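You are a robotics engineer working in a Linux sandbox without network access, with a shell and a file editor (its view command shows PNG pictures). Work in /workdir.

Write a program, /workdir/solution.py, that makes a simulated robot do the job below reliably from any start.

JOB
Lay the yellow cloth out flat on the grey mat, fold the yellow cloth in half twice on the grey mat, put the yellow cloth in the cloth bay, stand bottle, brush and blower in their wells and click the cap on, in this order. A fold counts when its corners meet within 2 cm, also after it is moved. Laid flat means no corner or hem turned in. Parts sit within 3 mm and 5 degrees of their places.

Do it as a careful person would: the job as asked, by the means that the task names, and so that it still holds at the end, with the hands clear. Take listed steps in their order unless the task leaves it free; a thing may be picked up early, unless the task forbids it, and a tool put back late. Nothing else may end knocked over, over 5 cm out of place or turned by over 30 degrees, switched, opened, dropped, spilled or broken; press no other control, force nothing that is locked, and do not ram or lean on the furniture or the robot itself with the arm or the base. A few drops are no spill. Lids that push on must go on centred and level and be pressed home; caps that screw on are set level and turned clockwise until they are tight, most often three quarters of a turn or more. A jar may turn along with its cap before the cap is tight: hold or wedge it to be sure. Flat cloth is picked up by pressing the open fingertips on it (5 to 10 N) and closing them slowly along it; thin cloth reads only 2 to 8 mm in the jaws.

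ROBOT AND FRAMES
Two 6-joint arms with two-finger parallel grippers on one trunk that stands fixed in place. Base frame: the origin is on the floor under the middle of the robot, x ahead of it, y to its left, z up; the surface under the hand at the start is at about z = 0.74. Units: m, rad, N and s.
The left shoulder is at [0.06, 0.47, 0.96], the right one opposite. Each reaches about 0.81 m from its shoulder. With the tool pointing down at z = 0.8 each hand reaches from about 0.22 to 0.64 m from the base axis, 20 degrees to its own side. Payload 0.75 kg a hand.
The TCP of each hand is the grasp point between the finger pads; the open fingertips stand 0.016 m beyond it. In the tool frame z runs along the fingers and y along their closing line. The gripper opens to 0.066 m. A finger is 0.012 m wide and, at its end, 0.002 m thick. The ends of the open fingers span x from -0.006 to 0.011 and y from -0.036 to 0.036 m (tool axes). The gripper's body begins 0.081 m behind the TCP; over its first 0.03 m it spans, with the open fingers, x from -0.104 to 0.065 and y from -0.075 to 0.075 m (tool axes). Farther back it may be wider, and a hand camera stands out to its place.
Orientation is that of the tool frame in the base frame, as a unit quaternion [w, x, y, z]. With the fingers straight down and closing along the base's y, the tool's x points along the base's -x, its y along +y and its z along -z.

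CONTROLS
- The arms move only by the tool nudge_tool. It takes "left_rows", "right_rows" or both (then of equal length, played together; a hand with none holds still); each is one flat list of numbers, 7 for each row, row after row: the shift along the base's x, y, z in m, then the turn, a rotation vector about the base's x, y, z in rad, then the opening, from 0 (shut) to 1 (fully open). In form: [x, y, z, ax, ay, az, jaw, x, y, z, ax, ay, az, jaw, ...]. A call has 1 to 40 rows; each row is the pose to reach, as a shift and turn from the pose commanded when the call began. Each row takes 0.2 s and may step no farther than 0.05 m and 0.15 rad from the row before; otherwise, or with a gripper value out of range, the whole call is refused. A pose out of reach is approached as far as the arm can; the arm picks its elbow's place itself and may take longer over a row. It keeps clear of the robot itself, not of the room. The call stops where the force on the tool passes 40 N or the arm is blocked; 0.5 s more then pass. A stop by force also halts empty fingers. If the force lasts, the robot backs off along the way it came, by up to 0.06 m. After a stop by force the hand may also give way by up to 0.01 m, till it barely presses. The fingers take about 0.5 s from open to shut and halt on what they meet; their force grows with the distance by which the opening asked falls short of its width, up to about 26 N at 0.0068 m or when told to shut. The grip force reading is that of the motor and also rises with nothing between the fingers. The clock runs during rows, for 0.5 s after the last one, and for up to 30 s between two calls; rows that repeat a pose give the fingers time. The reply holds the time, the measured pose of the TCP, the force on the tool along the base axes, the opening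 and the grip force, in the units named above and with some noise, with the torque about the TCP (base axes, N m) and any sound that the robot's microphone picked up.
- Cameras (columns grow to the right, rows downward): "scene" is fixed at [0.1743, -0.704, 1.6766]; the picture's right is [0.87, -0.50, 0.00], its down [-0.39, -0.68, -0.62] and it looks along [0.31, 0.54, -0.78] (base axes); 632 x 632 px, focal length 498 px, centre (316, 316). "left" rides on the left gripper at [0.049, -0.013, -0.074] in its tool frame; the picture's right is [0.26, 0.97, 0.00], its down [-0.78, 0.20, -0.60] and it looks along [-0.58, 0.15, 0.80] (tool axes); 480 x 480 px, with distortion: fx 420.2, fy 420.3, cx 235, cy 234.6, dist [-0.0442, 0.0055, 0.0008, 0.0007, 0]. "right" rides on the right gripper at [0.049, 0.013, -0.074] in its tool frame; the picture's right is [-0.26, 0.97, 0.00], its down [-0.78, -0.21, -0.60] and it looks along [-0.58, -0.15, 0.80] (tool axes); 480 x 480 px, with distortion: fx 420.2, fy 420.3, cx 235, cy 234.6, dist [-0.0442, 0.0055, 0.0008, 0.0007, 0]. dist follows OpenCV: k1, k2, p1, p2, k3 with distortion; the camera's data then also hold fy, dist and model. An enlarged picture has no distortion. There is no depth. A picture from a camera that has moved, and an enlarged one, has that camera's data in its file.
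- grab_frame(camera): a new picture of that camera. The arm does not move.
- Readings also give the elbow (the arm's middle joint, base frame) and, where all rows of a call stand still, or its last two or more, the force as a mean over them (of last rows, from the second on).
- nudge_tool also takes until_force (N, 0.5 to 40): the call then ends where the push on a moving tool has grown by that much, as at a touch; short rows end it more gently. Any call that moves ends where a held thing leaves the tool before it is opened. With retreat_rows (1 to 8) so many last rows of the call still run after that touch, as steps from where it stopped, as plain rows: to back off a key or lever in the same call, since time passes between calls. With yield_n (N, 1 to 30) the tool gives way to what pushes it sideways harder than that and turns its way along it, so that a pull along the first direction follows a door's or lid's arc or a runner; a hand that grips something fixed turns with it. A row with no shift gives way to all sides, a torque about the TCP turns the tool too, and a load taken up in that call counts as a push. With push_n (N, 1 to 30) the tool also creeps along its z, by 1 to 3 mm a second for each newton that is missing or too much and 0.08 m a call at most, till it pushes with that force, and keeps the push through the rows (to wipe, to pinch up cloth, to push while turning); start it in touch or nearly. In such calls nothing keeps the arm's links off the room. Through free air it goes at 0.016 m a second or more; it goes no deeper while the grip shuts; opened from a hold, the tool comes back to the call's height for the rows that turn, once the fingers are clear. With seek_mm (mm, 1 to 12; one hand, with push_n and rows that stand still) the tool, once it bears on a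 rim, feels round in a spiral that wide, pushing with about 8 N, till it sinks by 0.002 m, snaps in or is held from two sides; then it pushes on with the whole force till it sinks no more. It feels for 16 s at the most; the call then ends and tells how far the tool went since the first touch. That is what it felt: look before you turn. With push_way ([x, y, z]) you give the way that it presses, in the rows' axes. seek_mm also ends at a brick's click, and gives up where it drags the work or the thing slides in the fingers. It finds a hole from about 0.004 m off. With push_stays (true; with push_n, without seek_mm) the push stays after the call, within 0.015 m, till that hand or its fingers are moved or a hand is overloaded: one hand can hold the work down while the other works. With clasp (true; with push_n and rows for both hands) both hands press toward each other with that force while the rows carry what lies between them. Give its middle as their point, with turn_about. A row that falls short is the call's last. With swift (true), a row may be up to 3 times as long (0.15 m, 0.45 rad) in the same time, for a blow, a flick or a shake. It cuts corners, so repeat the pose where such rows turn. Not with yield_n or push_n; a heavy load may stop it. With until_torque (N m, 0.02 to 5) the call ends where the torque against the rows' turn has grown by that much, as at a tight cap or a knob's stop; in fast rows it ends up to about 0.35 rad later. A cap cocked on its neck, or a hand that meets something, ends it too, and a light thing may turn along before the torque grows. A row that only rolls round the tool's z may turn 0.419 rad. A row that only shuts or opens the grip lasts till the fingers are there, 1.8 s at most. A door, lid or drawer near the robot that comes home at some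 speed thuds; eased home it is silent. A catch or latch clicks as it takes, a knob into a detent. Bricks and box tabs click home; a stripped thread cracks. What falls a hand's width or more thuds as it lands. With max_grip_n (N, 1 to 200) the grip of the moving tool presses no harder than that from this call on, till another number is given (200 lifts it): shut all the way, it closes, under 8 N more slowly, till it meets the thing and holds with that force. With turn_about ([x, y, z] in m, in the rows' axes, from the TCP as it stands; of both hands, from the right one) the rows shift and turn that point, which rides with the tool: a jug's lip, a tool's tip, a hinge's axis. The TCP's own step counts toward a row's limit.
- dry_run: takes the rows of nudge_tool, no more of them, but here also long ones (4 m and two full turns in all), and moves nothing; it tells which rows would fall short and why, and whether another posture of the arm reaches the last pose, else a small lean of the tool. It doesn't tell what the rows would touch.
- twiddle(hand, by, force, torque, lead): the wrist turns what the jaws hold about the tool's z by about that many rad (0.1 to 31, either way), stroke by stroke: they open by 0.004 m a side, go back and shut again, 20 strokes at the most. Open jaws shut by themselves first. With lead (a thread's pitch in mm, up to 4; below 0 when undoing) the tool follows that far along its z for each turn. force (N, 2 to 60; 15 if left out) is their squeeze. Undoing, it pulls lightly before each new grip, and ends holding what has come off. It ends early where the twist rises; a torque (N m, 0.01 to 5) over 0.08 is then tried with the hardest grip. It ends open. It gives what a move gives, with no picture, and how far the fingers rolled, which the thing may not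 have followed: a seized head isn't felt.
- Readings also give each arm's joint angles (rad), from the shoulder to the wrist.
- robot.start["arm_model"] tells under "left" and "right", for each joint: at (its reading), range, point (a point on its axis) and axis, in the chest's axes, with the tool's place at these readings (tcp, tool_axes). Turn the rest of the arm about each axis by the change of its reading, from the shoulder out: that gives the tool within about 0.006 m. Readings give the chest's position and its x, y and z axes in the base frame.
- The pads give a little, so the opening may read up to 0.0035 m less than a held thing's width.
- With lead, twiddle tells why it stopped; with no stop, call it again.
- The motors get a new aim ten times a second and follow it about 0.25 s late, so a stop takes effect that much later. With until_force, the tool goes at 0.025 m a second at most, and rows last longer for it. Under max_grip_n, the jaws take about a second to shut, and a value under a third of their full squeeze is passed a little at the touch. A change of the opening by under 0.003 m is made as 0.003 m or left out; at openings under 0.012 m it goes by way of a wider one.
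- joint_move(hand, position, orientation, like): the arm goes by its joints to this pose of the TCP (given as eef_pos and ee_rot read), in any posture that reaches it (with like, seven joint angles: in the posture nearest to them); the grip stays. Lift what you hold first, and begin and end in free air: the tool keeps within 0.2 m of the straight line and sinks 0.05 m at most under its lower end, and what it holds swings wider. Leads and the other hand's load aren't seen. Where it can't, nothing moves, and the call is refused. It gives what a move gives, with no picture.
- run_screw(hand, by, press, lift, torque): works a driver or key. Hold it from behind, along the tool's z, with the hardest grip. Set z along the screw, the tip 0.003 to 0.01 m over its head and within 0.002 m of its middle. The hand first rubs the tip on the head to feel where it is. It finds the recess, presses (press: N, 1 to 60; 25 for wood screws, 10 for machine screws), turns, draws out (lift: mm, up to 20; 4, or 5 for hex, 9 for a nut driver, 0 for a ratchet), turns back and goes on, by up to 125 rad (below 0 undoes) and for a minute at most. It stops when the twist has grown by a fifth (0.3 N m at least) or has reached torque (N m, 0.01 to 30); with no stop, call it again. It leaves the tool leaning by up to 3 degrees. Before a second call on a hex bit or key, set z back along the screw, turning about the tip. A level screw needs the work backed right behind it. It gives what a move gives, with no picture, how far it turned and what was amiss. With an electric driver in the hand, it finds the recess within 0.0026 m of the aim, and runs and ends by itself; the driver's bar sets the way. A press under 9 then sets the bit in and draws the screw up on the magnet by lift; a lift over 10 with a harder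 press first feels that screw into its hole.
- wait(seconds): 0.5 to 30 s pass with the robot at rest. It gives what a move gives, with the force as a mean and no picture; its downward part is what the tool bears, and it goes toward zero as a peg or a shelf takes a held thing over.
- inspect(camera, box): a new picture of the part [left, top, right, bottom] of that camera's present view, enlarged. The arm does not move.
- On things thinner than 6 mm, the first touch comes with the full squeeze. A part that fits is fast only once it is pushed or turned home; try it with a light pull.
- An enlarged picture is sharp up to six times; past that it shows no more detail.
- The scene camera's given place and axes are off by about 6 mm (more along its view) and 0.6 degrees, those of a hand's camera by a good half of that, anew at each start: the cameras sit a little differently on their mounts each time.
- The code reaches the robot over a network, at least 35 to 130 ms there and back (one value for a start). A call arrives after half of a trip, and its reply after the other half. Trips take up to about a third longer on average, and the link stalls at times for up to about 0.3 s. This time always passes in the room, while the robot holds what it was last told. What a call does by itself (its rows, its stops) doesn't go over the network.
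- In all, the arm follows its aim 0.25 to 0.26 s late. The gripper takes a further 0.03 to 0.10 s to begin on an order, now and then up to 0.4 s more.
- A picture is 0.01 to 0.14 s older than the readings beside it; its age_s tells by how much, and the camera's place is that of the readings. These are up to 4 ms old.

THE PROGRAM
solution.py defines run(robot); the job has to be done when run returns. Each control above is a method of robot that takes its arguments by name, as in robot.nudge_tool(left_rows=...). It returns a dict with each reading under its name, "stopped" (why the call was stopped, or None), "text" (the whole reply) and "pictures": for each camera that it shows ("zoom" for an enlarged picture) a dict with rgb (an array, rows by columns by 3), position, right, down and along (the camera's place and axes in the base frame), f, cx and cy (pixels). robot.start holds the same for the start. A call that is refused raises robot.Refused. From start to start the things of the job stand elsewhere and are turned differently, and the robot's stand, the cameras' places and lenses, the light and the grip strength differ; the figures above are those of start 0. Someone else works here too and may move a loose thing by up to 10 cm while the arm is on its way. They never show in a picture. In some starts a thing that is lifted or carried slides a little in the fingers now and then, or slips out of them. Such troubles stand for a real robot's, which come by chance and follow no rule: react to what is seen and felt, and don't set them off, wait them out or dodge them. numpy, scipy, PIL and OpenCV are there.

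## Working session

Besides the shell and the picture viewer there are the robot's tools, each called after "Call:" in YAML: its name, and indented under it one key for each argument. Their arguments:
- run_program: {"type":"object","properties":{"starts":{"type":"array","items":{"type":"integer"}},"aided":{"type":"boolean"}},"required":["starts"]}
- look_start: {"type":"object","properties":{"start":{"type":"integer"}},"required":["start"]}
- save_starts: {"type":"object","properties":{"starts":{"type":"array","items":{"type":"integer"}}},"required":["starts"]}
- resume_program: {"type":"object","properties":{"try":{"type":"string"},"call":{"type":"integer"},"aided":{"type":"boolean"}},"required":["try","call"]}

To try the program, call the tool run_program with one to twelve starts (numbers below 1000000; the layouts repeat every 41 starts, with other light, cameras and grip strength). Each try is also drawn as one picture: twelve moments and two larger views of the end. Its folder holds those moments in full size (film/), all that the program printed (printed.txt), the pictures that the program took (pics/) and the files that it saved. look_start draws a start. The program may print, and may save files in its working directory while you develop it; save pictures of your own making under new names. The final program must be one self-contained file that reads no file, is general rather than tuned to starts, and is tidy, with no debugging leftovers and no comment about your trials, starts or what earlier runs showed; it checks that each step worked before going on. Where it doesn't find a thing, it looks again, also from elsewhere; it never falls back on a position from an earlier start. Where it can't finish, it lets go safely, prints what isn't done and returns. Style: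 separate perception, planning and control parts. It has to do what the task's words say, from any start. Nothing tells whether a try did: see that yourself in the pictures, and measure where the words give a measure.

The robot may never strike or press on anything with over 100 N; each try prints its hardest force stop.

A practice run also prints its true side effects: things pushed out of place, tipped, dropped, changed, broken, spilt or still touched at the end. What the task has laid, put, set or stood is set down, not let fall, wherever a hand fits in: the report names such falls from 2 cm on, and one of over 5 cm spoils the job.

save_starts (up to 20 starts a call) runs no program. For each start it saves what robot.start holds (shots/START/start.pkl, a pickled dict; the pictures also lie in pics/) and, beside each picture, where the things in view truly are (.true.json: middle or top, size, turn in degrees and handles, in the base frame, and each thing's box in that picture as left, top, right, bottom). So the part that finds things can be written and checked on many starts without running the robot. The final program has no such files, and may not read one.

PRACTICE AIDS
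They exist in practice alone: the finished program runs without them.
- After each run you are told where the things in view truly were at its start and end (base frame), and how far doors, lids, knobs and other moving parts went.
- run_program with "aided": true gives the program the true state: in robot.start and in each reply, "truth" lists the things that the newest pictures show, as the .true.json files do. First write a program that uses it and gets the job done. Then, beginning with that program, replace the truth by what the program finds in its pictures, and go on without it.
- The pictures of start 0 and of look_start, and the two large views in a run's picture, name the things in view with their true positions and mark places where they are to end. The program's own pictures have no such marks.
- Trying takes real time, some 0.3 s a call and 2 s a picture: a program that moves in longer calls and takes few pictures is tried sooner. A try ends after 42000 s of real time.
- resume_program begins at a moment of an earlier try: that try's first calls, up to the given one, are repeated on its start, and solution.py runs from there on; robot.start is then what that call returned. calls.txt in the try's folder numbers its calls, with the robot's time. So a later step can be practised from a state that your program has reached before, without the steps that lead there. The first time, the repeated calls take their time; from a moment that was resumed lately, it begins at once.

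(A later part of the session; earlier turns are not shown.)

```bash
cd /workdir; cat src/a_head.py src/b_kin.py
```

```text
"""Pack the screen cleaning kit: spread and fold the cloth, stow it, stand the parts, click the cap on.

The file has five parts: the known shapes, kinematics, perception, planning, and control with the job itself.
All poses are true poses in a frame whose table top is z = TABLE; the arms' readings are mapped into it by a
calibration that the program makes from its own pictures.
"""
from copy import copy
from itertools import islice, permutations, product, tee

import cv2
import numpy as np
from scipy import ndimage
from scipy.optimize import least_squares
from scipy.spatial.transform import Rotation

HANDS = ("left", "right")
UP = np.array([0.0, 0.0, 1.0])

# ======================================================================================================
# Known shapes (m)
# ======================================================================================================
TABLE = 0.74
BOARD_TOP = 0.748
BAY_FLOOR = 0.752
CASE_TOP = 0.776
MAT_HALF = 0.2
CLOTH_SIDE = 0.315
LEAFLET_HALF, LEAFLET_LEAN, LEAFLET_TOP = 0.21, 0.35, TABLE + 0.27
PLATFORM_FRONT, PLATFORM_TOP = 0.21, 0.835  # the robot's own platform
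# In the case's frame the origin is the middle of the cloth bay and x points to the wells.
BOARD_BOX = (-0.176, 0.164, -0.13, 0.13)
CASE_BOX = (-0.102, 0.160, -0.103, 0.103)
BAY_HALF = 0.099
BLOCK_BOX = (0.099, 0.157, -0.1, 0.1)
WELLS = {"bottle": (0.128, 0.062, 0.0168), "brush": (0.128, 0.004, 0.0103), "blower": (0.128, -0.058, 0.0208)}

JAW_SPAN = 0.066
TIP = np.array([0.004, 0.0, 0.016])  # middle of the fingertips in the tool frame
# Outline of the open +y finger as its camera sees it: inner edge, tip, outer edge.
FINGER = np.array([[-0.0211, 0.0379, -0.0455], [-0.0002, 0.0323, 0.0143], [0.0094, 0.0323, 0.0143],
                   [0.0094, 0.0347, 0.0143], [0.0186, 0.0533, -0.0305]])


class Failed(Exception):
    """A step could not be done."""
# ======================================================================================================
# Geometry and kinematics
# ======================================================================================================
SHOULDER = {"left": np.array([0.06, 0.47, 0.96]), "right": np.array([0.06, -0.47, 0.96])}
SIDE = {"left": -1.0, "right": 1.0}
UPPER_ARM = np.array([0.0595, 0.0, 0.3])
FOREARM = 0.3
WRIST_TO_TCP = 0.1997
JOINT_LOW = np.array([-2.9, -1.7, 0.33, -2.9, -1.75, -2.93])
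JOINT_HIGH = np.array([2.9, 1.17, 2.95, 2.9, 2.13, 2.93])
EASY_POSTURE = np.array([0.0, 0.0, 1.5, 0.0, 1.5, 0.0])


def unit(v):
    v = np.asarray(v, float)
    return v / np.maximum(np.linalg.norm(v, axis=-1, keepdims=True), 1e-12)


def norm(v):
    return np.linalg.norm(v, axis=-1)


def at_height(xy, z):
    xy = np.asarray(xy, float)[..., :2]
    return np.concatenate([xy, np.broadcast_to(z, xy.shape[:-1])[..., None]], -1)


def bearing(v):
    return np.arctan2(v[1], v[0])


def heading(angle):
    return np.array([np.cos(angle), np.sin(angle), 0.0])


def wrap(angle, period=2 * np.pi):
    return (angle + period / 2) % period - period / 2


def rot_y(a):
    c, s = np.cos(a), np.sin(a)
    return np.array([[c, 0, s], [0, 1.0, 0], [-s, 0, c]])


def rot_z(a):
    c, s = np.cos(a), np.sin(a)
    return np.array([[c, -s, 0], [s, c, 0], [0, 0, 1.0]])


def rot_exp(v):
    return cv2.Rodrigues(np.asarray(v, float))[0]


def rot_log(r):
    return Rotation.from_matrix(r).as_rotvec()


class Pose:
    """A place p and a turn r (columns: the frame's axes)."""

    def __init__(self, p, r):
        self.p, self.r = np.asarray(p, float), np.asarray(r, float)

    def __matmul__(self, other):
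        return Pose(self.p + self.r @ other.p, self.r @ other.r)

    def __call__(self, points):
        return np.asarray(points) @ self.r.T + self.p

    def inv(self):
        return Pose(-self.p @ self.r, self.r.T)

    def shifted(self, by):
        return Pose(self.p + by, self.r)

    def towards(self, other, t):
        return Pose(self.p + t * (other.p - self.p), rot_exp(t * rot_log(other.r @ self.r.T)) @ self.r)

    def gap(self, other):
        """Distance and angle to another pose."""
        cosine = (np.trace(other.r @ self.r.T) - 1) / 2
        return norm(other.p - self.p), np.arccos(np.clip(cosine, -1, 1))


def camera_mount(hand):
    side = SIDE[hand]
    axes = np.array([[-0.256 * side, 0.9667, 0.0], [-0.7756, -0.2055 * side, -0.5968],
                     [-0.577, -0.1527 * side, 0.8024]]).T
    return Pose([0.0487, 0.0129 * side, -0.0737], Rotation.from_matrix(axes).as_matrix())


CAMERA_MOUNT = {hand: camera_mount(hand) for hand in HANDS}


def tool_turn(facing, tilt=0.0, roll=0.0):
    """Fingers down and closing across the bearing `facing`, then tilted that way and rolled."""
    return rot_z(facing) @ rot_y(np.pi - tilt) @ rot_z(-roll)


def arm_frames(hand, q):
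    """Joint axes, a point on each axis, and the tool's pose for the six joint angles q."""
    shoulder = SHOULDER[hand]
    waist = rot_z(q[0])
    upper = waist @ rot_y(q[1])
    elbow = shoulder + upper @ UPPER_ARM
    fore = upper @ rot_y(q[2])
    wrist = elbow + FOREARM * fore[:, 2]
    rolled = fore @ rot_z(q[3])
    tool = rolled @ rot_y(q[4]) @ rot_z(q[5])
    axes = np.array([UP, waist[:, 1], waist[:, 1], fore[:, 2], rolled[:, 1], tool[:, 2]])
    points = np.array([shoulder, shoulder, elbow, wrist, wrist, wrist])
    return axes, points, Pose(wrist + WRIST_TO_TCP * tool[:, 2], tool)


def forward(hand, q):
    return arm_frames(hand, q)[2]


def inverse(hand, pose, like):
    """The elbow-up joint angles for a tool pose that lie nearest to `like`, or None."""
    wrist = pose.p - WRIST_TO_TCP * pose.r[:, 2] - SHOULDER[hand]
    upper, crank = norm(UPPER_ARM), np.arctan2(UPPER_ARM[0], UPPER_ARM[2])
    cosine = (wrist @ wrist - upper ** 2 - FOREARM ** 2) / (2 * upper * FOREARM)
    if abs(cosine) > 1:
        return None
    bend = np.arccos(cosine)
    lean = np.arctan2(np.hypot(*wrist[:2]), wrist[2]) - np.arctan2(FOREARM * np.sin(bend), upper + FOREARM * cosine)
    arm = [bearing(wrist), lean - crank, bend + crank]
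    m = (rot_z(arm[0]) @ rot_y(lean + bend)).T @ pose.r
    options = [np.array(arm + [np.arctan2(s * m[1, 2], s * m[0, 2]), s * np.arccos(np.clip(m[2, 2], -1, 1)),
                               np.arctan2(s * m[2, 1], -s * m[2, 0])]) for s in (1, -1)]
    return min(options, key=lambda q: np.abs(q - like).sum())


def within_limits(q):
    return q is not None and bool(np.all(q >= JOINT_LOW) and np.all(q <= JOINT_HIGH))


def servo_lead(hand, q):
    """How far each joint's aim must lead it: the sag under gravity, and the friction's half width."""
    axes, points, tool = arm_frames(hand, q)
    shoulder, elbow, wrist = points[0], points[2], points[3]
    masses = [(0.79, shoulder + 0.68 * (elbow - shoulder), 1), (0.73, elbow + 0.62 * (wrist - elbow), 2),
              (0.82, wrist + 0.096 * tool.r[:, 2], 4)]
    load = np.zeros(6)
    for mass, centre, last in masses:
        levers = (centre - points)[:last + 1]
        load[:last + 1] += 9.81 * mass * (axes[:last + 1, 1] * levers[:, 0] - axes[:last + 1, 0] * levers[:, 1])
    sag = -1e-3 * np.array([0, 3.1, 1.5, 10.0, 5.0, 0]) * load
    friction = 1e-3 * (np.array([2.5, 7.0, 7.0, 4.5, 5.0, 4.5]) + np.array([0, 1.6, 0, 0, 0, 0]) * np.abs(load))
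    return sag, friction


class ArmModel:
    """One arm with the errors of its readings: base shift and turn, joint zeros, camera shift and turn."""
    PRIOR = np.array([0.005] * 3 + [0.008] * 3 + [0.04, 0.015, 0.015, 0.08, 0.03, 0.05] + [0.0035] * 3 + [0.004] * 3)

    def __init__(self, hand, errors):
        self.hand = hand
        turn = rot_exp(errors[3:6])
        self.base = Pose(SHOULDER[hand] + errors[:3] - turn @ SHOULDER[hand], turn)
        self.zeros = errors[6:12]
        self.mount = Pose(CAMERA_MOUNT[hand].p + errors[12:15], CAMERA_MOUNT[hand].r @ rot_exp(errors[15:18]))

    def tool(self, q):
        return self.base @ forward(self.hand, q + self.zeros)

    def true_tool(self, q, read):
        return self.tool(q) @ forward(self.hand, q).inv() @ read

    def joints(self, pose, like=EASY_POSTURE):
        """The joint readings at which the tool truly has this pose, or None if it is out of reach."""
        q = inverse(self.hand, self.base.inv() @ pose, like)
        return q - self.zeros if q is not None and within_limits(q - self.zeros) else None
```

```bash
cd /workdir; cat src/l_plan_cloth.py
```

```text
# ======================================================================================================
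# Planning: holding and laying the cloth
# ======================================================================================================
LEANS = np.array([LEVEL] + [size * heading(k * np.pi / 6) for size in np.arange(0.08, 1.15, 0.08) for k in range(12)])


class Hold:
    """Where the fingertips are, the bearing that the hand faces, and the level vector that its fingers lean to."""

    def __init__(self, tip, facing, lean=LEVEL):
        self.tip, self.facing, self.lean = np.asarray(tip, float), facing, lean
        turn = rot_exp(np.cross(lean, UP)) @ tool_turn(facing)
        self.pose = Pose(self.tip - turn @ TIP, turn)

    @staticmethod
    def of(hand, pose):
        level = at_height(pose.r[:, 2], 0)
        lean = unit(level) * np.arctan2(norm(level), -pose.r[2, 2])
        home = bearing(pose.p - SHOULDER[hand])
        facing = bearing(-rot_exp(np.cross(UP, lean)) @ pose.r[:, 0])
        return Hold(pose(TIP), home + wrap(facing - home), lean)

    def at(self, tip, lean=None):
        return Hold(tip, self.facing, self.lean if lean is None else lean)

    def towards(self, other, t):
        return Hold(*(a + t * (b - a) for a, b in zip((self.tip, self.facing, self.lean), (other.tip, other.facing, other.lean))))


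def plan_pinch(room, hand, point, facing, slop=0.0, turn=0.0, joints=None, both_ways=True):
    """A hold with both fingertips level at the point, and its cost; None if there is none.

    The hand faces `facing` or its opposite within `slop`, and must be able to turn by `turn` afterwards."""
    home, options = bearing(point - SHOULDER[hand]), []
    for flip in (0, np.pi) if both_ways else (0,):
        for off in 0.15 * np.arange(-int(slop / 0.15), int(slop / 0.15) + 1):
            roll = wrap(facing + flip + off - home)
            twist = 0.12 * (abs(roll) + abs(roll + turn)) + 2 * max(0, abs(roll) - 2.2, abs(roll + turn) - 2.2)
            options += [(2 * abs(off) + abs(tilt) + twist, home + roll, tilt) for tilt in np.arange(-0.6, 0.85, 0.1)]
    for cost, facing, tilt in sorted(options):
        hold = Hold(point, facing, tilt * heading(facing))
        if all(room.admits(hand, pose, 0.045, 0.008, joints) is not None for pose in (hold.pose, hover_over(hold))):
            return hold, cost
    return None


def hover_over(hold):
    return hold.pose.shifted(-0.05 * hold.pose.r[:, 2])


def plan_tip_pinch(room, hand, tip, across, turn=0.0, joints=None):
    """Pinch a tip from its two sides, or else along it with the outer finger just beyond it."""
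    if across:
        return plan_pinch(room, hand, tip.point - 0.018 * tip.out, bearing(tip.out), 0.95, turn, joints)
    return plan_pinch(room, hand, tip.point - 0.013 * tip.out, bearing(tip.out) + np.pi / 2, 0.5, turn, joints)


def plan_fold_pinches(room, points, turn, flips=(0, np.pi)):
    """Holds at two points that close across the line between them, leaned apart as far as the arms need."""
    inward = {hand: SIDE[hand] * unit(points["left"] - points["right"]) for hand in HANDS}
    options = {hand: [] for hand in HANDS}
    for hand, point in points.items():
        home = bearing(point - SHOULDER[hand])
        for roll in (wrap(bearing(inward[hand]) + flip - home) for flip in flips):
            twist = 0.12 * (abs(roll) + abs(roll + turn)) + 2 * max(0, abs(roll) - 2.4, abs(roll + turn) - 2.2)
            for lean in np.arange(-0.2, 0.95, 0.1):
                hold = Hold(point, home + roll, lean * inward[hand])
                ends = [room.admits(hand, pose, 0.04, 0.008) for pose in (hold.pose, hover_over(hold))]
                if all(q is not None for q in ends):
                    options[hand].append((twist + (2 if hand == "left" else 1) * (abs(lean) + lean ** 2), hold, ends[0]))
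    for left, right in sorted(product(*options.values()), key=lambda pair: pair[0][0] + pair[1][0]):
        if room.arms_apart({"left": left[2], "right": right[2]}) >= ARM_GAP + 0.015:
            return {"left": left[1], "right": right[1]}
    raise Failed("the cloth is out of reach")


def clear_hold(room, hand, hold, last=LEVEL, joints=None):
    """The hold, leaned no more than reach and clearance need; with the added lean and the joint readings."""
    for extra in LEANS[np.argsort(norm(LEANS) + 0.5 * norm(LEANS - last))]:
        leaned = hold.at(hold.tip, hold.lean + extra)
        q = room.admits(hand, leaned.pose, 0.022, 0.008, joints)
        if q is not None:
            return leaned, extra, q
    raise Failed(f"the {hand} hand cannot hold the cloth there")


def blend(first, last, t):
    """Holds on the way between two stages; two hands swing round their middle."""
    holds = {hand: first[hand].towards(hold, t) for hand, hold in last.items()}
    if len(holds) == 1:
        return holds
    a, b, now = (at_height(stage["left"].tip - stage["right"].tip, 0) for stage in (first, last, holds))
    line = heading(bearing(a) + t * wrap(bearing(b) - bearing(a))) * ((1 - t) * norm(a) + t * norm(b))
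    return {hand: hold.at(hold.tip - SIDE[hand] * (line - now) / 2) for hand, hold in holds.items()}


def plan_carry(room, joints, stages):
    """Poses that take the hands from their joint readings through stages of holds."""
    last = {hand: Hold.of(hand, room.calibration.arm[hand].tool(joints[hand])) for hand in stages[0]}
    poses, extras = {hand: [] for hand in last}, {hand: LEVEL for hand in last}
    for stage in stages:
        steps = 1 + int(max(max(norm(hold.tip - last[hand].tip) / 0.04, abs(hold.facing - last[hand].facing) / 0.25)
                            for hand, hold in stage.items()))
        for t in np.arange(1, steps + 1) / steps:
            holds = blend(last, stage, t)
            middle = np.mean([hold.tip for hold in holds.values()], 0)
            for apart in np.arange(0, 0.9, 0.12):
                found = {hand: clear_hold(room, hand, hold.at(hold.tip, hold.lean + apart * unit(at_height(middle - hold.tip, 0))),
                                          extras[hand], joints if len(holds) == 1 else None) for hand, hold in holds.items()}
                if len(holds) == 1 or room.arms_apart({hand: found[hand][2] for hand in HANDS}) >= ARM_GAP:
                    break
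            for hand, (hold, extras[hand], _) in found.items():
                poses[hand].append(hold.pose)
        last = stage
    return poses


def lay_stages(ends, way, length, travel, trail, fullness=1.6):
    """Stages that lay cloth, hanging `length` below the fingertips, along `way` and keep it taut meanwhile.

    Towards the end the fingers lean back at the cloth by `trail`."""
    angles = np.linspace(0, np.pi / 2, 9)
    curve = [(0.0, 1 + 0.03 / length)] + [(0.06 + 0.94 * np.sin(a) ** (2 / fullness), abs(np.cos(a)) ** (2 / fullness)) for a in angles]
    return [{hand: end.at(end.tip - travel * (1 - along) * way + high * length * UP, end.lean - trail * max(0, 1 - high) * way)
             for hand, end in ends.items()} for along, high in curve]


def edge_turn(tips):
    """The turn that brings the edge between the hands' tips across the robot."""
    return wrap(np.pi / 2 - bearing(tips["left"].point - tips["right"].point))


def freshness(tip, worn):
    """Corners that were just held are pleated, and better left to hang."""
    return 1.0 if all(norm(tip.point - point) > 0.05 for point in worn) else 0.55 if tip.square else 0.35


def edge_candidates(outline, worn):
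    """Pairs of tips, each with how likely they end one edge of the cloth and are good to hold."""
    pairs = []
    for a, b in permutations(outline.tips, 2):
        edge, span = outline.between(a, b), norm(b.point - a.point)
        if (0.23 if outline.area < 0.45 * CLOTH_SIDE ** 2 else 0.17) < span < 0.345 and len(edge) * outline.CELL < 1.5 * span:
            bulge = np.abs((edge - a.point) @ np.cross(unit(b.point - a.point), UP)).max()
            ends = np.prod([tip.score * (1 + 0.3 * tip.square) * freshness(tip, worn) for tip in (a, b)])
            pairs.append((ends * np.clip((span - 0.05) / 0.24, 0, 1) * np.exp(-(bulge / 0.055) ** 2), a, b))
    return [pair for pair in pairs if pair[0] > 0.07]


def apex_candidates(outline, ends):
    """With two opposite corners lying at `ends`: each of them with the point that lies farthest off their line."""
    offsets = (outline.points - ends[0]) @ np.cross(unit(ends[1] - ends[0]), UP)
    ends = [outline.tip_near(end) for end in ends]
    apexes = [outline.tip_near(outline.points[k]) for k in (offsets.argmin(), offsets.argmax())]
    return [(abs(offsets[apex.index]) * (0.5 + apex.score), apex, end) for apex in apexes for end in ends]


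def choose_pair(room, candidates):
    """The best of the pairs of tips that the hands can take, by hand; or None."""
    best = (0.0, None)
    for quality, a, b in sorted(candidates, key=lambda pair: -pair[0]):
        for tips in ({"left": a, "right": b}, {"left": b, "right": a}):
            turn = edge_turn(tips)
            if abs(turn) < 2.0 and quality > best[0]:
                plans = [plan_tip_pinch(room, hand, tip, not tip.square, turn) for hand, tip in tips.items()]
                if None not in plans and room.arms_apart({hand: room.calibration.arm[hand].joints(plan[0].pose)
                                                          for hand, plan in zip(tips, plans)}) > ARM_GAP:
                    value = quality * np.exp(-0.12 * (abs(turn) + plans[0][1] + plans[1][1]))
                    best = max(best, (value, tips), key=lambda option: option[0])
    return best[1]


def side_candidates(outline, square, worn):
    """The ends of each side of a cloth that lies about square, with how good they are to hold."""
    tips = [outline.tip_near(outline.points[norm(outline.points - corner).argmin()]) for corner in square.corners]
    worth = [np.exp(-norm(tip.point - corner) / 0.05) * freshness(tip, worn) for tip, corner in zip(tips, square.corners)]
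    return [(worth[k - 1] * worth[k], tips[k - 1], tips[k]) for k in range(4)]


def plan_stroke(room, hand, start, end, joints=None):
    """Holds for the shut fingertips at both ends of a stroke, which is shortened if it must be; or None."""
    way, home = unit(end - start), bearing(start - SHOULDER[hand])
    facing = home + wrap(bearing(way) + np.pi / 2 - home, np.pi)
    for late, early in sorted(product((0, 0.02, 0.05), (0, 0.008, 0.016, 0.03)), key=lambda cuts: cuts[0] + 4 * cuts[1]):
        if late + early < norm(end - start) - 0.01:
            for lean in LEANS[norm(LEANS) < 1.0]:
                first, last = Hold(start + late * way, facing, lean), Hold(end - early * way, facing, lean)
                if all(room.admits(hand, pose, 0.0, 0.005, joints) is not None
                       for hold in (last, first) for pose in (hold.pose, hover_over(hold))):
                    return first, last
    return None


def plan_pin(room, hand, point):
    """A hold that presses both open fingertips on a point, with the wrist drawn back towards the shoulder."""
    facing = bearing(point - SHOULDER[hand])
    for tilt in np.arange(0.55, 1.0, 0.1):
        hold = Hold(point, facing, tilt * heading(facing))
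        if all(room.admits(hand, pose, JAW_SPAN, 0.008) is not None for pose in (hold.pose, hover_over(hold))):
            return hold
    raise Failed("the cloth's middle is out of reach")


def smoothing_strokes(outline, square, place, draw):
    """Strokes that end just beyond a place on the square's rim.

    The first begins on the hem and draws a pleat out; the second begins farther in and turns a flap or a curl out."""
    goal, lack = square.rim[place], square.lack[place]
    out = unit(goal - square.pose.p)
    hem = outline.points[norm(outline.points - goal).argmin()]
    strokes = [(hem - 0.014 * out, goal + 0.012 * out)] if draw else []
    return strokes + [(goal - np.clip(0.025 + (0 if draw else 2 * lack), 0.06, norm(goal - square.pose.p) - 0.07) * out, goal + 0.012 * out)]


def plan_edge_pinch(room, hand, edge, inward, opening):
    """A hold with one fingertip on the table before a thick edge, and the other on top of the cloth."""
    home = bearing(edge - SHOULDER[hand])
    facing = home + wrap(bearing(inward) + np.pi / 2 - home, np.pi)
    for tilt in np.arange(0, 0.7, 0.1):
        hold = Hold(edge + (opening / 2 - 0.008) * inward + 0.003 * UP, facing, (0.02 + 0.006 / opening) * inward + tilt * heading(facing))
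        if all(room.admits(hand, pose, opening, 0.005) is not None for pose in (hold.pose.shifted(0.03 * inward), hover_over(hold), hold.pose)):
            return hold
    raise Failed("the cloth's edge is out of reach")


def cloth_place(room):
    """Where the flat cloth's middle is to lie: on the mat, short of the leaflet, and where both hands reach."""
    mat = room.calibration.mat
    place = np.array([-0.01, np.clip(mat.inv()(np.array([mat.p[0], -0.08, 0]))[1], -0.024, 0.024), TABLE])
    far_corners = mat(place + [[CLOTH_SIDE / 2, side * CLOTH_SIDE / 2, 0] for side in (1, -1)])
    place[0] -= np.clip(room.leaflet.inv()(far_corners)[:, 0].max() + 0.035, 0, 0.022)
    return mat(place)
```

```bash
cd /workdir; cat src/n_cloth.py
```

```text
# ======================================================================================================
# Control: the cloth
# ======================================================================================================
class ClothWork:
    """Spreads, folds and stows the cloth. Each fold is made by lifting the cloth along its middle."""

    def __init__(self, rig):
        self.rig, self.room, self.calibration = rig, rig.room, rig.calibration
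        self.middle = self.calibration.mat([0.0, 0.3, TABLE])  # where the cloth is looked for first
        self.worn, self.opposite = [], False  # where corners were last let go, and whether they were opposite ones
        self.held = {}  # by hand: the bearing that the held tip points to, from the bearing that the hand faces

    # ------------------------------------------------------------------------------------------ looking
    def outline(self, hands=HANDS, distance=0.46, z=TABLE + 0.002):
        """The cloth's outline, from as many pictures as it takes to see all round it."""
        rig, views = self.rig, []
        elsewhere = [self.calibration.mat([x, y, TABLE]) for x, y in ((0, 0), (0, 0.35), (0, -0.3), (0, 0.6), (0.25, 0.35))]
        targets = {hand: self.middle - 0.03 * unit(at_height(self.middle - SHOULDER[hand], 0)) for hand in hands}
        for tries in range(8):
            views += rig.sight(targets, distance, swing=0.4 * (tries % 3 - 1) * (tries > 1))
            outline = Outline(views, self.calibration, z)
            if not outline.found and not elsewhere:
                break
            wanted = [elsewhere.pop(0)] if not outline.found else [
                gap for gap in outline.gaps() if all(norm(gap - rig.tip(hand)) > 0.12 for hand in self.held)]
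            if outline.found:
                self.middle = outline.centre
                if not wanted or tries >= 3:
                    return outline
            targets = {min(hands, key=lambda hand: norm(point - SHOULDER[hand])): point for point in wanted[::-1]}
        raise Failed("the cloth is not to be seen")

    # ------------------------------------------------------------------------------------------ holding
    def holds(self):
        return {hand: Hold.of(hand, self.rig.tool(hand)) for hand in self.held}

    def grips(self, hand):
        return self.rig.opening[hand] > 0.0006

    def approach(self, holds, jaws=None):
        """Bring the hands over their holds, open unless `jaws` says otherwise; an idle hand gets out of the way."""
        goals = {hand: self.rig.arm(hand).joints(hover_over(hold)) for hand, hold in holds.items()}
        goals.update({hand: resting_joints(self.room, hand) for hand in HANDS if hand not in holds and hand not in self.held})
        self.rig.travel(goals, hold=1, jaws=jaws or {hand: 1.0 for hand in holds})

    def touch(self, holds, jaws, push):
        """From the hover, set the fingertips down and press."""
        rig = self.rig
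        rig.glide({hand: [hold.pose.shifted(0.016 * UP)] for hand, hold in holds.items()}, 0.08, jaws=jaws)
        rig.settle({hand: hold.pose.shifted(0.013 * UP) for hand, hold in holds.items()}, 0.002, 2)
        rig.glide({hand: [hold.pose.shifted(0.002 * UP)] for hand, hold in holds.items()}, 0.05)
        rig.grip(jaws, 3, push_n=push, push_way=[0, 0, -1])

    def pinch(self, holds, jaws, push=6.0, rows=4):
        """Press the fingertips down and close them over so many rows."""
        rig = self.rig
        self.touch(holds, jaws, push)
        for _ in range(2):
            closing = {hand: [(1e-4 * (k % 2) * UP, LEVEL, max(0, rig.jaw[hand] * (1 - (k + 1) / rows))) for k in range(rows + 2)]
                       for hand in holds}
            if not rig.send(closing):
                break
        self.held.update({hand: 0.0 for hand in holds})

    def pinch_tips(self, tips, across, turn=0.0):
        """Pinch tips of the cloth, after a close look at each; a pinch that comes up empty is tried wider."""
        rig = self.rig
        joints = rig.joints if self.held else None
        plans = {hand: plan_tip_pinch(self.room, hand, tip, across[hand], turn, joints) for hand, tip in tips.items()}
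        if None in plans.values():
            raise Failed("a corner is out of reach")
        holds = {hand: plan[0] for hand, plan in plans.items()}
        self.approach(holds)
        for hand, tip in tips.items():
            close = Outline([rig.look(hand)], self.calibration)
            near = [other for other in (close.tips if close.found else []) if norm(other.point - tip.point) < 0.025]
            if near:
                shift = min(near, key=lambda other: norm(other.point - tip.point) - 0.01 * other.score).point - tip.point
                moved = holds[hand].at(holds[hand].tip + shift)
                holds[hand] = moved if rig.arm(hand).joints(moved.pose) is not None else holds[hand]
            elif not close.found or norm(close.points - tip.point).min() > 0.035:
                raise Failed("the corner is no longer there")
        self.pinch(holds, {hand: 0.7 if across[hand] else 0.55 for hand in holds})
        again = {hand: hold.at(hold.tip - 0.011 * tips[hand].out) for hand, hold in holds.items() if not self.grips(hand)}
        if again:
            rig.withdraw(again, 0.02)
            self.pinch(again, {hand: 0.8 for hand in again}, 8.0)
        if not all(self.grips(hand) for hand in holds):
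            raise Failed("a pinch came up empty")
        self.held.update({hand: bearing(tip.out) - holds[hand].facing for hand, tip in tips.items()})

    def carry(self, stages, speed=0.14):
        """Move the holding hands through stages; fails if the cloth leaves one of them."""
        rig = self.rig
        poses = plan_carry(self.room, rig.joints, stages)
        for _ in range(3):
            stopped = rig.glide(poses, speed)
            if not all(self.grips(hand) for hand in poses):
                raise Failed("the cloth slipped out")
            if not stopped:
                return
            reached = np.sum([[rig.tool(hand).gap(pose)[0] for pose in way] for hand, way in poses.items()], 0).argmin()
            poses = {hand: way[min(reached + 1, len(way) - 1):] for hand, way in poses.items()}
        raise Failed("the hands were stopped: " + stopped)

    def lay(self, ends, way, length, travel, trail, fullness=1.6, speed=0.11):
        """Lift the cloth clear, and lay it along `way` until the hands are at `ends`."""
        stages = lay_stages(ends, way, length, travel, trail, fullness)
        rising = blend(self.holds(), stages[0], 0.15)
        self.carry([{hand: hold.at(at_height(hold.tip, stages[0][hand].tip[2])) for hand, hold in rising.items()}, stages[0]])
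        self.rig.wait(0.8)
        self.carry(stages[1:], speed)

    def release(self, jaw, away=None):
        """Open the holding hands, each moving `away` meanwhile, and draw them back along their fingers."""
        rig, hands = self.rig, list(self.held)
        self.held = {}
        if away:
            rig.glide({hand: [rig.first_in_reach(hand, [rig.tool(hand).shifted(away[hand])])] for hand in hands}, 0.03,
                      jaws={hand: jaw for hand in hands})
        else:
            rig.grip({hand: jaw for hand in hands}, 2)
        rig.withdraw(hands)

    def put_down(self):
        """After a failure: lower what is still held to the table, and let go."""
        empty = {hand: self.held.pop(hand) for hand in list(self.held) if not self.grips(hand)}
        if empty:
            self.rig.grip({hand: 0.5 for hand in empty})
            self.rig.withdraw(empty)
        if len(self.held) == 1:
            self.rig.rest(*(hand for hand in HANDS if hand not in self.held))
        holds = self.holds()
        if holds:
            middle = np.mean([hold.tip for hold in holds.values()], 0)
            height = middle[2] - TABLE
            goal = np.array([self.calibration.mat.p[0] - 0.08, 0.0 if len(holds) == 2 else -0.1 * SIDE[next(iter(holds))], 0.0])
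            shift = at_height(goal - middle, 0) * min(1.0, height / 0.1) if height > 0.03 else LEVEL
            self.carry([{hand: hold.at(at_height(hold.tip + shift, TABLE + 0.012)) for hand, hold in holds.items()}])
            self.worn = [self.rig.tip(hand) for hand in holds]
            self.release(0.6)

    # ---------------------------------------------------------------------------------------- spreading
    def span(self):
        return norm(self.rig.tip("left") - self.rig.tip("right"))

    def corner_holds(self, middle, way, span, height):
        """Holds for two corners that lead the cloth along `way`, each hand turned as its corner would have it."""
        holds = {}
        for hand, hold in self.holds().items():
            tip = at_height(middle - SIDE[hand] * span / 2 * LEFTWARD, TABLE + height)
            facing = hold.facing + wrap(bearing(way - SIDE[hand] * LEFTWARD) - hold.facing - self.held[hand])
            home = bearing(tip - SHOULDER[hand])
            holds[hand] = Hold(tip, np.clip(facing, home - 2.2, home + 2.2))
        return holds

    def take_from_heap(self, outline):
        """Take the likeliest corner with the right hand, draw it out, and take a second one with the left."""
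        rig, mat = self.rig, self.calibration.mat
        options = [(tip.score * freshness(tip, self.worn) * np.exp(-0.3 * plan[1]) * (1.3 if hand == "right" else 1), hand, tip)
                   for tip in outline.tips for hand in HANDS for plan in [plan_tip_pinch(self.room, hand, tip, True)] if plan]
        if not options:
            raise Failed("no corner of the cloth is in reach")
        _, hand, tip = max(options, key=lambda option: option[0])
        self.pinch_tips({hand: tip}, {hand: True})
        place = np.array([mat.p[0] - 0.08, -0.03, TABLE])
        if hand == "left":
            self.drag("left", place + 0.012 * UP, 0.1)
            self.release(0.6)
            self.middle = place + 0.12 * LEFTWARD
            outline = self.outline(["left"], 0.4)
            self.worn = [place - 0.02 * LEFTWARD]
            if choose_pair(self.room, edge_candidates(outline, self.worn)):
                return None
            self.pinch_tips({"right": outline.tip_near(self.worn[0])}, {"right": True})
        self.drag("right", place - 0.07 * LEFTWARD + 0.07 * UP, 0.07, 0.5 * LEFTWARD)
        self.middle = place + 0.08 * LEFTWARD
        outline, held = self.outline(["left"], 0.42), at_height(rig.tip("right"), TABLE)
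        options = [(tip.score * np.exp(-0.3 * plan[1] - (max(0, apart - 0.2) / 0.12) ** 2), tip) for tip in outline.tips
                   for apart in [norm(tip.point - held)] if apart > 0.09
                   for plan in [plan_tip_pinch(self.room, "left", tip, True, 0.0, rig.joints)] if plan]
        if not options:
            raise Failed("no second corner is in reach")
        tip = max(options, key=lambda option: option[0])[1]
        self.pinch_tips({"left": tip}, {"left": True})
        return outline

    def drag(self, hand, goal, lift, lean=LEVEL):
        """Lift a held tip and draw it to the goal, where it points to the right."""
        hold = self.holds()[hand]
        home = bearing(goal - SHOULDER[hand])
        end = Hold(goal, np.clip(hold.facing + wrap(-np.pi / 2 - hold.facing - self.held[hand]), home - 1.9, home + 1.9), lean)
        ways = [hold.towards(end, t) for t in (0.25, 0.7)]
        self.carry([{hand: way.at(at_height(way.tip, TABLE + lift))} for way in ways] + [{hand: end}])

    def stretch(self, middle, way):
        """Draw the two held corners apart until the cloth between them is taut. Gives their distance."""
        self.carry([self.corner_holds(middle, way, max(0.2, min(self.span(), 0.27)), 0.1)])
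        for _ in range(10):
            before = self.span()
            self.rig.grip({"left": 0.0}, 10, push_n=3, push_way=[0, 1, 0])
            if not all(self.grips(hand) for hand in HANDS):
                raise Failed("the cloth slipped out")
            if self.span() < before + 0.006 or self.span() > 0.35:
                break
        return self.span()

    def spread_once(self, outline, square):
        """Take two corners, let the cloth hang from them, and lay it towards the robot."""
        if square is not None:
            candidates = side_candidates(outline, square, self.worn)
        else:
            candidates = apex_candidates(outline, self.worn) if self.opposite else edge_candidates(outline, self.worn)
        tips, self.opposite = choose_pair(self.room, candidates), False
        if tips is None:
            outline = self.take_from_heap(outline)
            if outline is None:
                return
        else:
            self.pinch_tips(tips, {hand: not tip.square for hand, tip in tips.items()}, edge_turn(tips))
        left, right = (self.rig.tip(hand) for hand in HANDS)
        way = AHEAD * (1 if np.cross(left - right, outline.centre - right)[2] > 0 else -1)
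        middle = cloth_place(self.room)
        if square is not None and tips is not None:
            span = 0.305 - sum(0.009 if tip.square else 0.022 for tip in tips.values())
        else:
            span = self.stretch(np.array([middle[0], -0.02, 0]), way) - 0.008
            if span > 0.33:
                self.carry([self.corner_holds(np.array([middle[0], -0.02, 0]) + 0.04 * way, way, span, 0.012)])
                self.worn, self.opposite = [self.rig.tip(hand) - 0.015 * SIDE[hand] * LEFTWARD for hand in HANDS], True
                self.release(0.6)
                return
        if way[0] > 0:
            self.held = {hand: out + np.pi for hand, out in self.held.items()}
        self.v = dict(flip=way[0] > 0, span=span, **{hand[0]: tips is not None and tips[hand].square for hand in HANDS})
        ends = self.corner_holds(middle - (CLOTH_SIDE / 2 - 0.035) * AHEAD, -AHEAD, span - 0.006, 0.006)
        self.lay(ends, -AHEAD, 0.285, 0.315, 0.3, speed=0.17)
        self.worn = [end.tip + 0.01 * unit(-AHEAD - SIDE[hand] * LEFTWARD) for hand, end in ends.items()]
        self.release(0.5)
        self.middle = middle

    def shift(self, square, outline):
        """Press the fingertips beside the two leading corners, and draw the cloth to its place."""
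        rig = self.rig
        goal = Pose(cloth_place(self.room), self.calibration.mat.r) @ square.pose.inv()
        leading = (2, 1) if goal(square.pose.p)[0] > square.pose.p[0] - 0.01 else (3, 0)
        strokes = {}
        for hand, corner in zip(HANDS, square.corners[list(leading)]):
            start = outline.points[norm(outline.points - corner).argmin()] + 0.035 * unit(square.pose.p - corner)
            strokes[hand] = plan_stroke(self.room, hand, start, goal(start) + 0.012 * unit(goal(start) - start) * (norm(goal(start) - start) < 0.012))
        if None in strokes.values():
            raise Failed("the cloth's corners are out of reach")
        self.approach({hand: stroke[0] for hand, stroke in strokes.items()}, {hand: 0.0 for hand in HANDS})
        self.stroke(strokes, 5.0)
        self.worn = [goal(point) for point in self.worn]

    def stroke(self, strokes, push):
        """From the hover, press the shut fingertips down and slide them along."""
        rig = self.rig
        self.touch({hand: first for hand, (first, _) in strokes.items()}, {hand: 0.0 for hand in strokes}, push)
        rig.glide({hand: [last.at(at_height(last.tip, rig.tip(hand)[2])).pose] for hand, (_, last) in strokes.items()},
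                  0.05, push_n=push, push_way=[0, 0, -1])
        rig.glide({hand: [hover_over(last)] for hand, (_, last) in strokes.items()}, 0.1)

    def smooth(self, outline, square, places):
        """Hold the cloth's middle down with one hand while the other strokes outwards.

        `places`: by place on the square's rim, whether to draw a pleat out there first."""
        rig = self.rig
        for hand, other in permutations(HANDS):
            lines = [line for place, draw in places.items() if (square.rim[place][1] > square.pose.p[1]) == (hand == "left")
                     for line in smoothing_strokes(outline, square, place, draw)]
            if not lines:
                continue
            pin = plan_pin(self.room, other, square.pose.p + 0.015 * SIDE[hand] * LEFTWARD)
            joints = {**rig.joints, other: rig.arm(other).joints(pin.pose)}
            strokes = [stroke for stroke in (plan_stroke(self.room, hand, *line, joints) for line in lines) if stroke]
            if not strokes:
                continue
            self.approach({other: pin, hand: strokes[0][0]}, {other: 1.0, hand: 0.0})
            self.touch({other: pin}, {other: 1.0}, 14.0)
            for stroke in strokes:
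                if stroke is not strokes[0]:
                    rig.glide({hand: [hover_over(stroke[0])]}, 0.2) if rig.tool(hand).gap(stroke[0].pose)[0] < 0.13 else \
                        rig.travel({hand: rig.arm(hand).joints(hover_over(stroke[0]))})
                self.stroke({hand: stroke}, self.wipe_push)
            rig.withdraw([other])

    def on_mat(self, points, margin=0.0):
        return np.abs(self.calibration.mat.inv()(points)[:, :2]).max() < MAT_HALF - margin

    def lies_flat(self, outline):
        if outline.area < 0.96 * CLOTH_SIDE ** 2:
            return False
        sheet = Sheet(outline)
        return sheet.size_error(CLOTH_SIDE, CLOTH_SIDE) < 0.014 and sheet.ragged < 0.012 and sheet.blunt.max() < 0.011

    def spread(self):
        """Lay the cloth and smooth it, again and again, until it is flat on the mat. Gives its outline."""
        passes, shifts, lacked = 0, 0, np.inf
        for _ in range(self.rounds):
            outline = self.outline()
            square = Square(outline, AHEAD) if outline.area > 0.62 * CLOTH_SIDE ** 2 else None
            square = square if square is not None and square.support > 0.3 else None
            if passes and self.lies_flat(outline) and self.on_mat(outline.points):
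                return outline
            try:
                worth = square is not None and square.support > 0.42 and outline.area > 0.7 * CLOTH_SIDE ** 2
                if worth and not self.on_mat(square.corners, -0.008 if not passes else 0.0) and shifts < 2:
                    shifts += 1
                    self.shift(square, outline)
                elif worth and passes < 3 and (passes < 2 or square.lack.mean() < 0.75 * lacked):
                    places = {place: square.lack[place] > 0.018 and passes != 1 for place in (48, 32, 0, 16) if not passes or square.lack[place] > 0.009}
                    worst = square.lack.argmax()
                    if passes and square.lack[worst] > 0.01 and 1 < worst % 16 < 15:
                        places[worst] = True
                    passes, lacked = passes + 1, square.lack.mean()
                    self.smooth(outline, square, places)
                else:
                    passes, shifts = 0, 0
                    self.spread_once(outline, square)
            except Failed as trouble:
                print("spreading:", trouble)
                self.put_down()
        raise Failed("the cloth does not lie flat")

    # ------------------------------------------------------------------------------------------ folding
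    def fold(self, sheet, crease, way, turn, v):
        """Pinch the cloth at the middles of its left and right edges, lift it, turn it, and lay both halves along `way`."""
        near_right, far_right, far_left, near_left = sheet.corners
        edges = {"left": (near_left + far_left) / 2, "right": (near_right + far_right) / 2}
        points = {hand: edge + SIDE[hand] * inset * sheet.across + v["lead"] * sheet.ahead for (hand, edge), inset in zip(edges.items(), v["inset"])}
        holds = plan_fold_pinches(self.room, points, turn, v["flips"])
        self.approach(holds)
        self.pinch(holds, dict(zip(HANDS, v["jaw"])), v["push"], v["rows"])
        self.rig.glide({hand: [self.rig.tool(hand).shifted(0.012 * UP)] for hand in HANDS}, 0.02, hold=1)
        if not all(self.grips(hand) for hand in holds):
            raise Failed("a pinch came up empty")
        line = points["left"] - points["right"]
        turn += wrap(np.pi / 2 - bearing(line))
        half = rot_z(turn) @ unit(line) * (self.span() + v["wider"]) / 2
        ends = {hand: Hold(at_height(crease - SIDE[hand] * half, TABLE + 0.008), hold.facing + turn, v["keep"] * rot_z(turn) @ hold.lean)
                for hand, hold in holds.items()}
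        self.lay(ends, way, 0.16 - v["jaw"][0] * JAW_SPAN / 2, v["travel"], v["trail"], 1.8)
        self.release(0.2, {hand: 0.004 * way for hand in HANDS})
        self.middle = at_height(crease - 0.065 * way, TABLE)

    def fold_first(self, sheet):
        """The strip then points at the robot, with its fold on the right."""
        mat = self.calibration.mat
        self.fold(sheet, np.array([mat.p[0] - 0.03, -0.135, 0]), -LEFTWARD, np.pi / 2, self.v1)

    def fold_second(self, strip):
        mat, case = self.calibration.mat, self.calibration.case
        if self.v2["rotate"]:
            self.fold(strip, np.array([case.p[0] - 0.01, min(-0.09, mat.p[1] + 0.045), 0]), -LEFTWARD, np.pi / 2, self.v2)
        else:
            self.fold(strip, np.array([case.p[0] - 0.06, min(-0.08, mat.p[1] + 0.06), 0]), -AHEAD, 0.0, self.v2)

    def pinch_edge(self, hand, edge, inward, jaw):
        """Press one fingertip on the cloth and keep it there, while the other pushes the edge against it."""
        rig = self.rig
        self.approach({hand: plan_edge_pinch(self.room, hand, edge, inward, jaw * JAW_SPAN)})
        close = Outline([rig.look(hand)], self.calibration, TABLE + 0.004)
        offsets = close.points[close.known] - edge if close.found else np.zeros((0, 3))
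        near = offsets[(np.abs(offsets @ np.cross(inward, UP)) < 0.012) & (np.abs(offsets @ inward) < 0.025)]
        if not len(near):
            raise Failed("the cloth is no longer there")
        self.touch({hand: plan_edge_pinch(self.room, hand, edge + (near @ inward).min() * inward, inward, jaw * JAW_SPAN)}, {hand: jaw}, 8.0)
        start = Hold.of(hand, rig.tool(hand))
        side = np.sign(start.pose.r[:, 1] @ inward)
        pivot, track, jaws = start.tip + side * jaw * JAW_SPAN / 2 * start.pose.r[:, 1], [], []
        for t in np.minimum(1, np.arange(1, 13) / 10):
            hold = start.at(start.tip, start.lean + 0.2 * t ** 2 * inward)
            jaws.append(jaw * (1 - t))
            hold = hold.at(pivot - side * max(jaws[-1] * JAW_SPAN, 0.006) / 2 * hold.pose.r[:, 1])
            track.append(rig.arm(hand).joints(hold.pose, rig.joints[hand]))
        if any(q is None for q in track):
            raise Failed("the cloth's edge is out of reach")
        rig.play({hand: np.array(track)}, {hand: jaws})
        self.held[hand] = 0.0

    def stow(self, square):
        """Take the folded cloth by its right edge, and draw it over the case's wall into the bay."""
        v, case = self.v3, self.calibration.case
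        self.pinch_edge("right", (square.corners[0] + square.corners[1]) / 2, square.across, v["jaw"])
        hold = self.holds()["right"]
        end = Hold(case.p, hold.facing + wrap(bearing(case.r[:, 1]) - bearing(square.across)))
        top, last = CASE_TOP + v["low"], v["jaw"] * JAW_SPAN - 0.102
        way = ((0.15, top, 0.4), (0.06, top, 0.4), (0.01, CASE_TOP + 0.035, 0.4), (last + 0.015, CASE_TOP + 0.005, 0.4), (last, BAY_FLOOR + 0.012, 0.3))
        self.carry([{"right": hold.at(hold.tip - 0.02 * square.across + 0.03 * UP)}]
                   + [{"right": end.at(case([0, y, z]), lean * case.r[:, 1])} for y, z, lean in way], 0.08)
        self.release(0.35, {"right": -0.008 * case.r[:, 1] + 0.004 * UP})
        self.middle = case([0, 0, TABLE])
```

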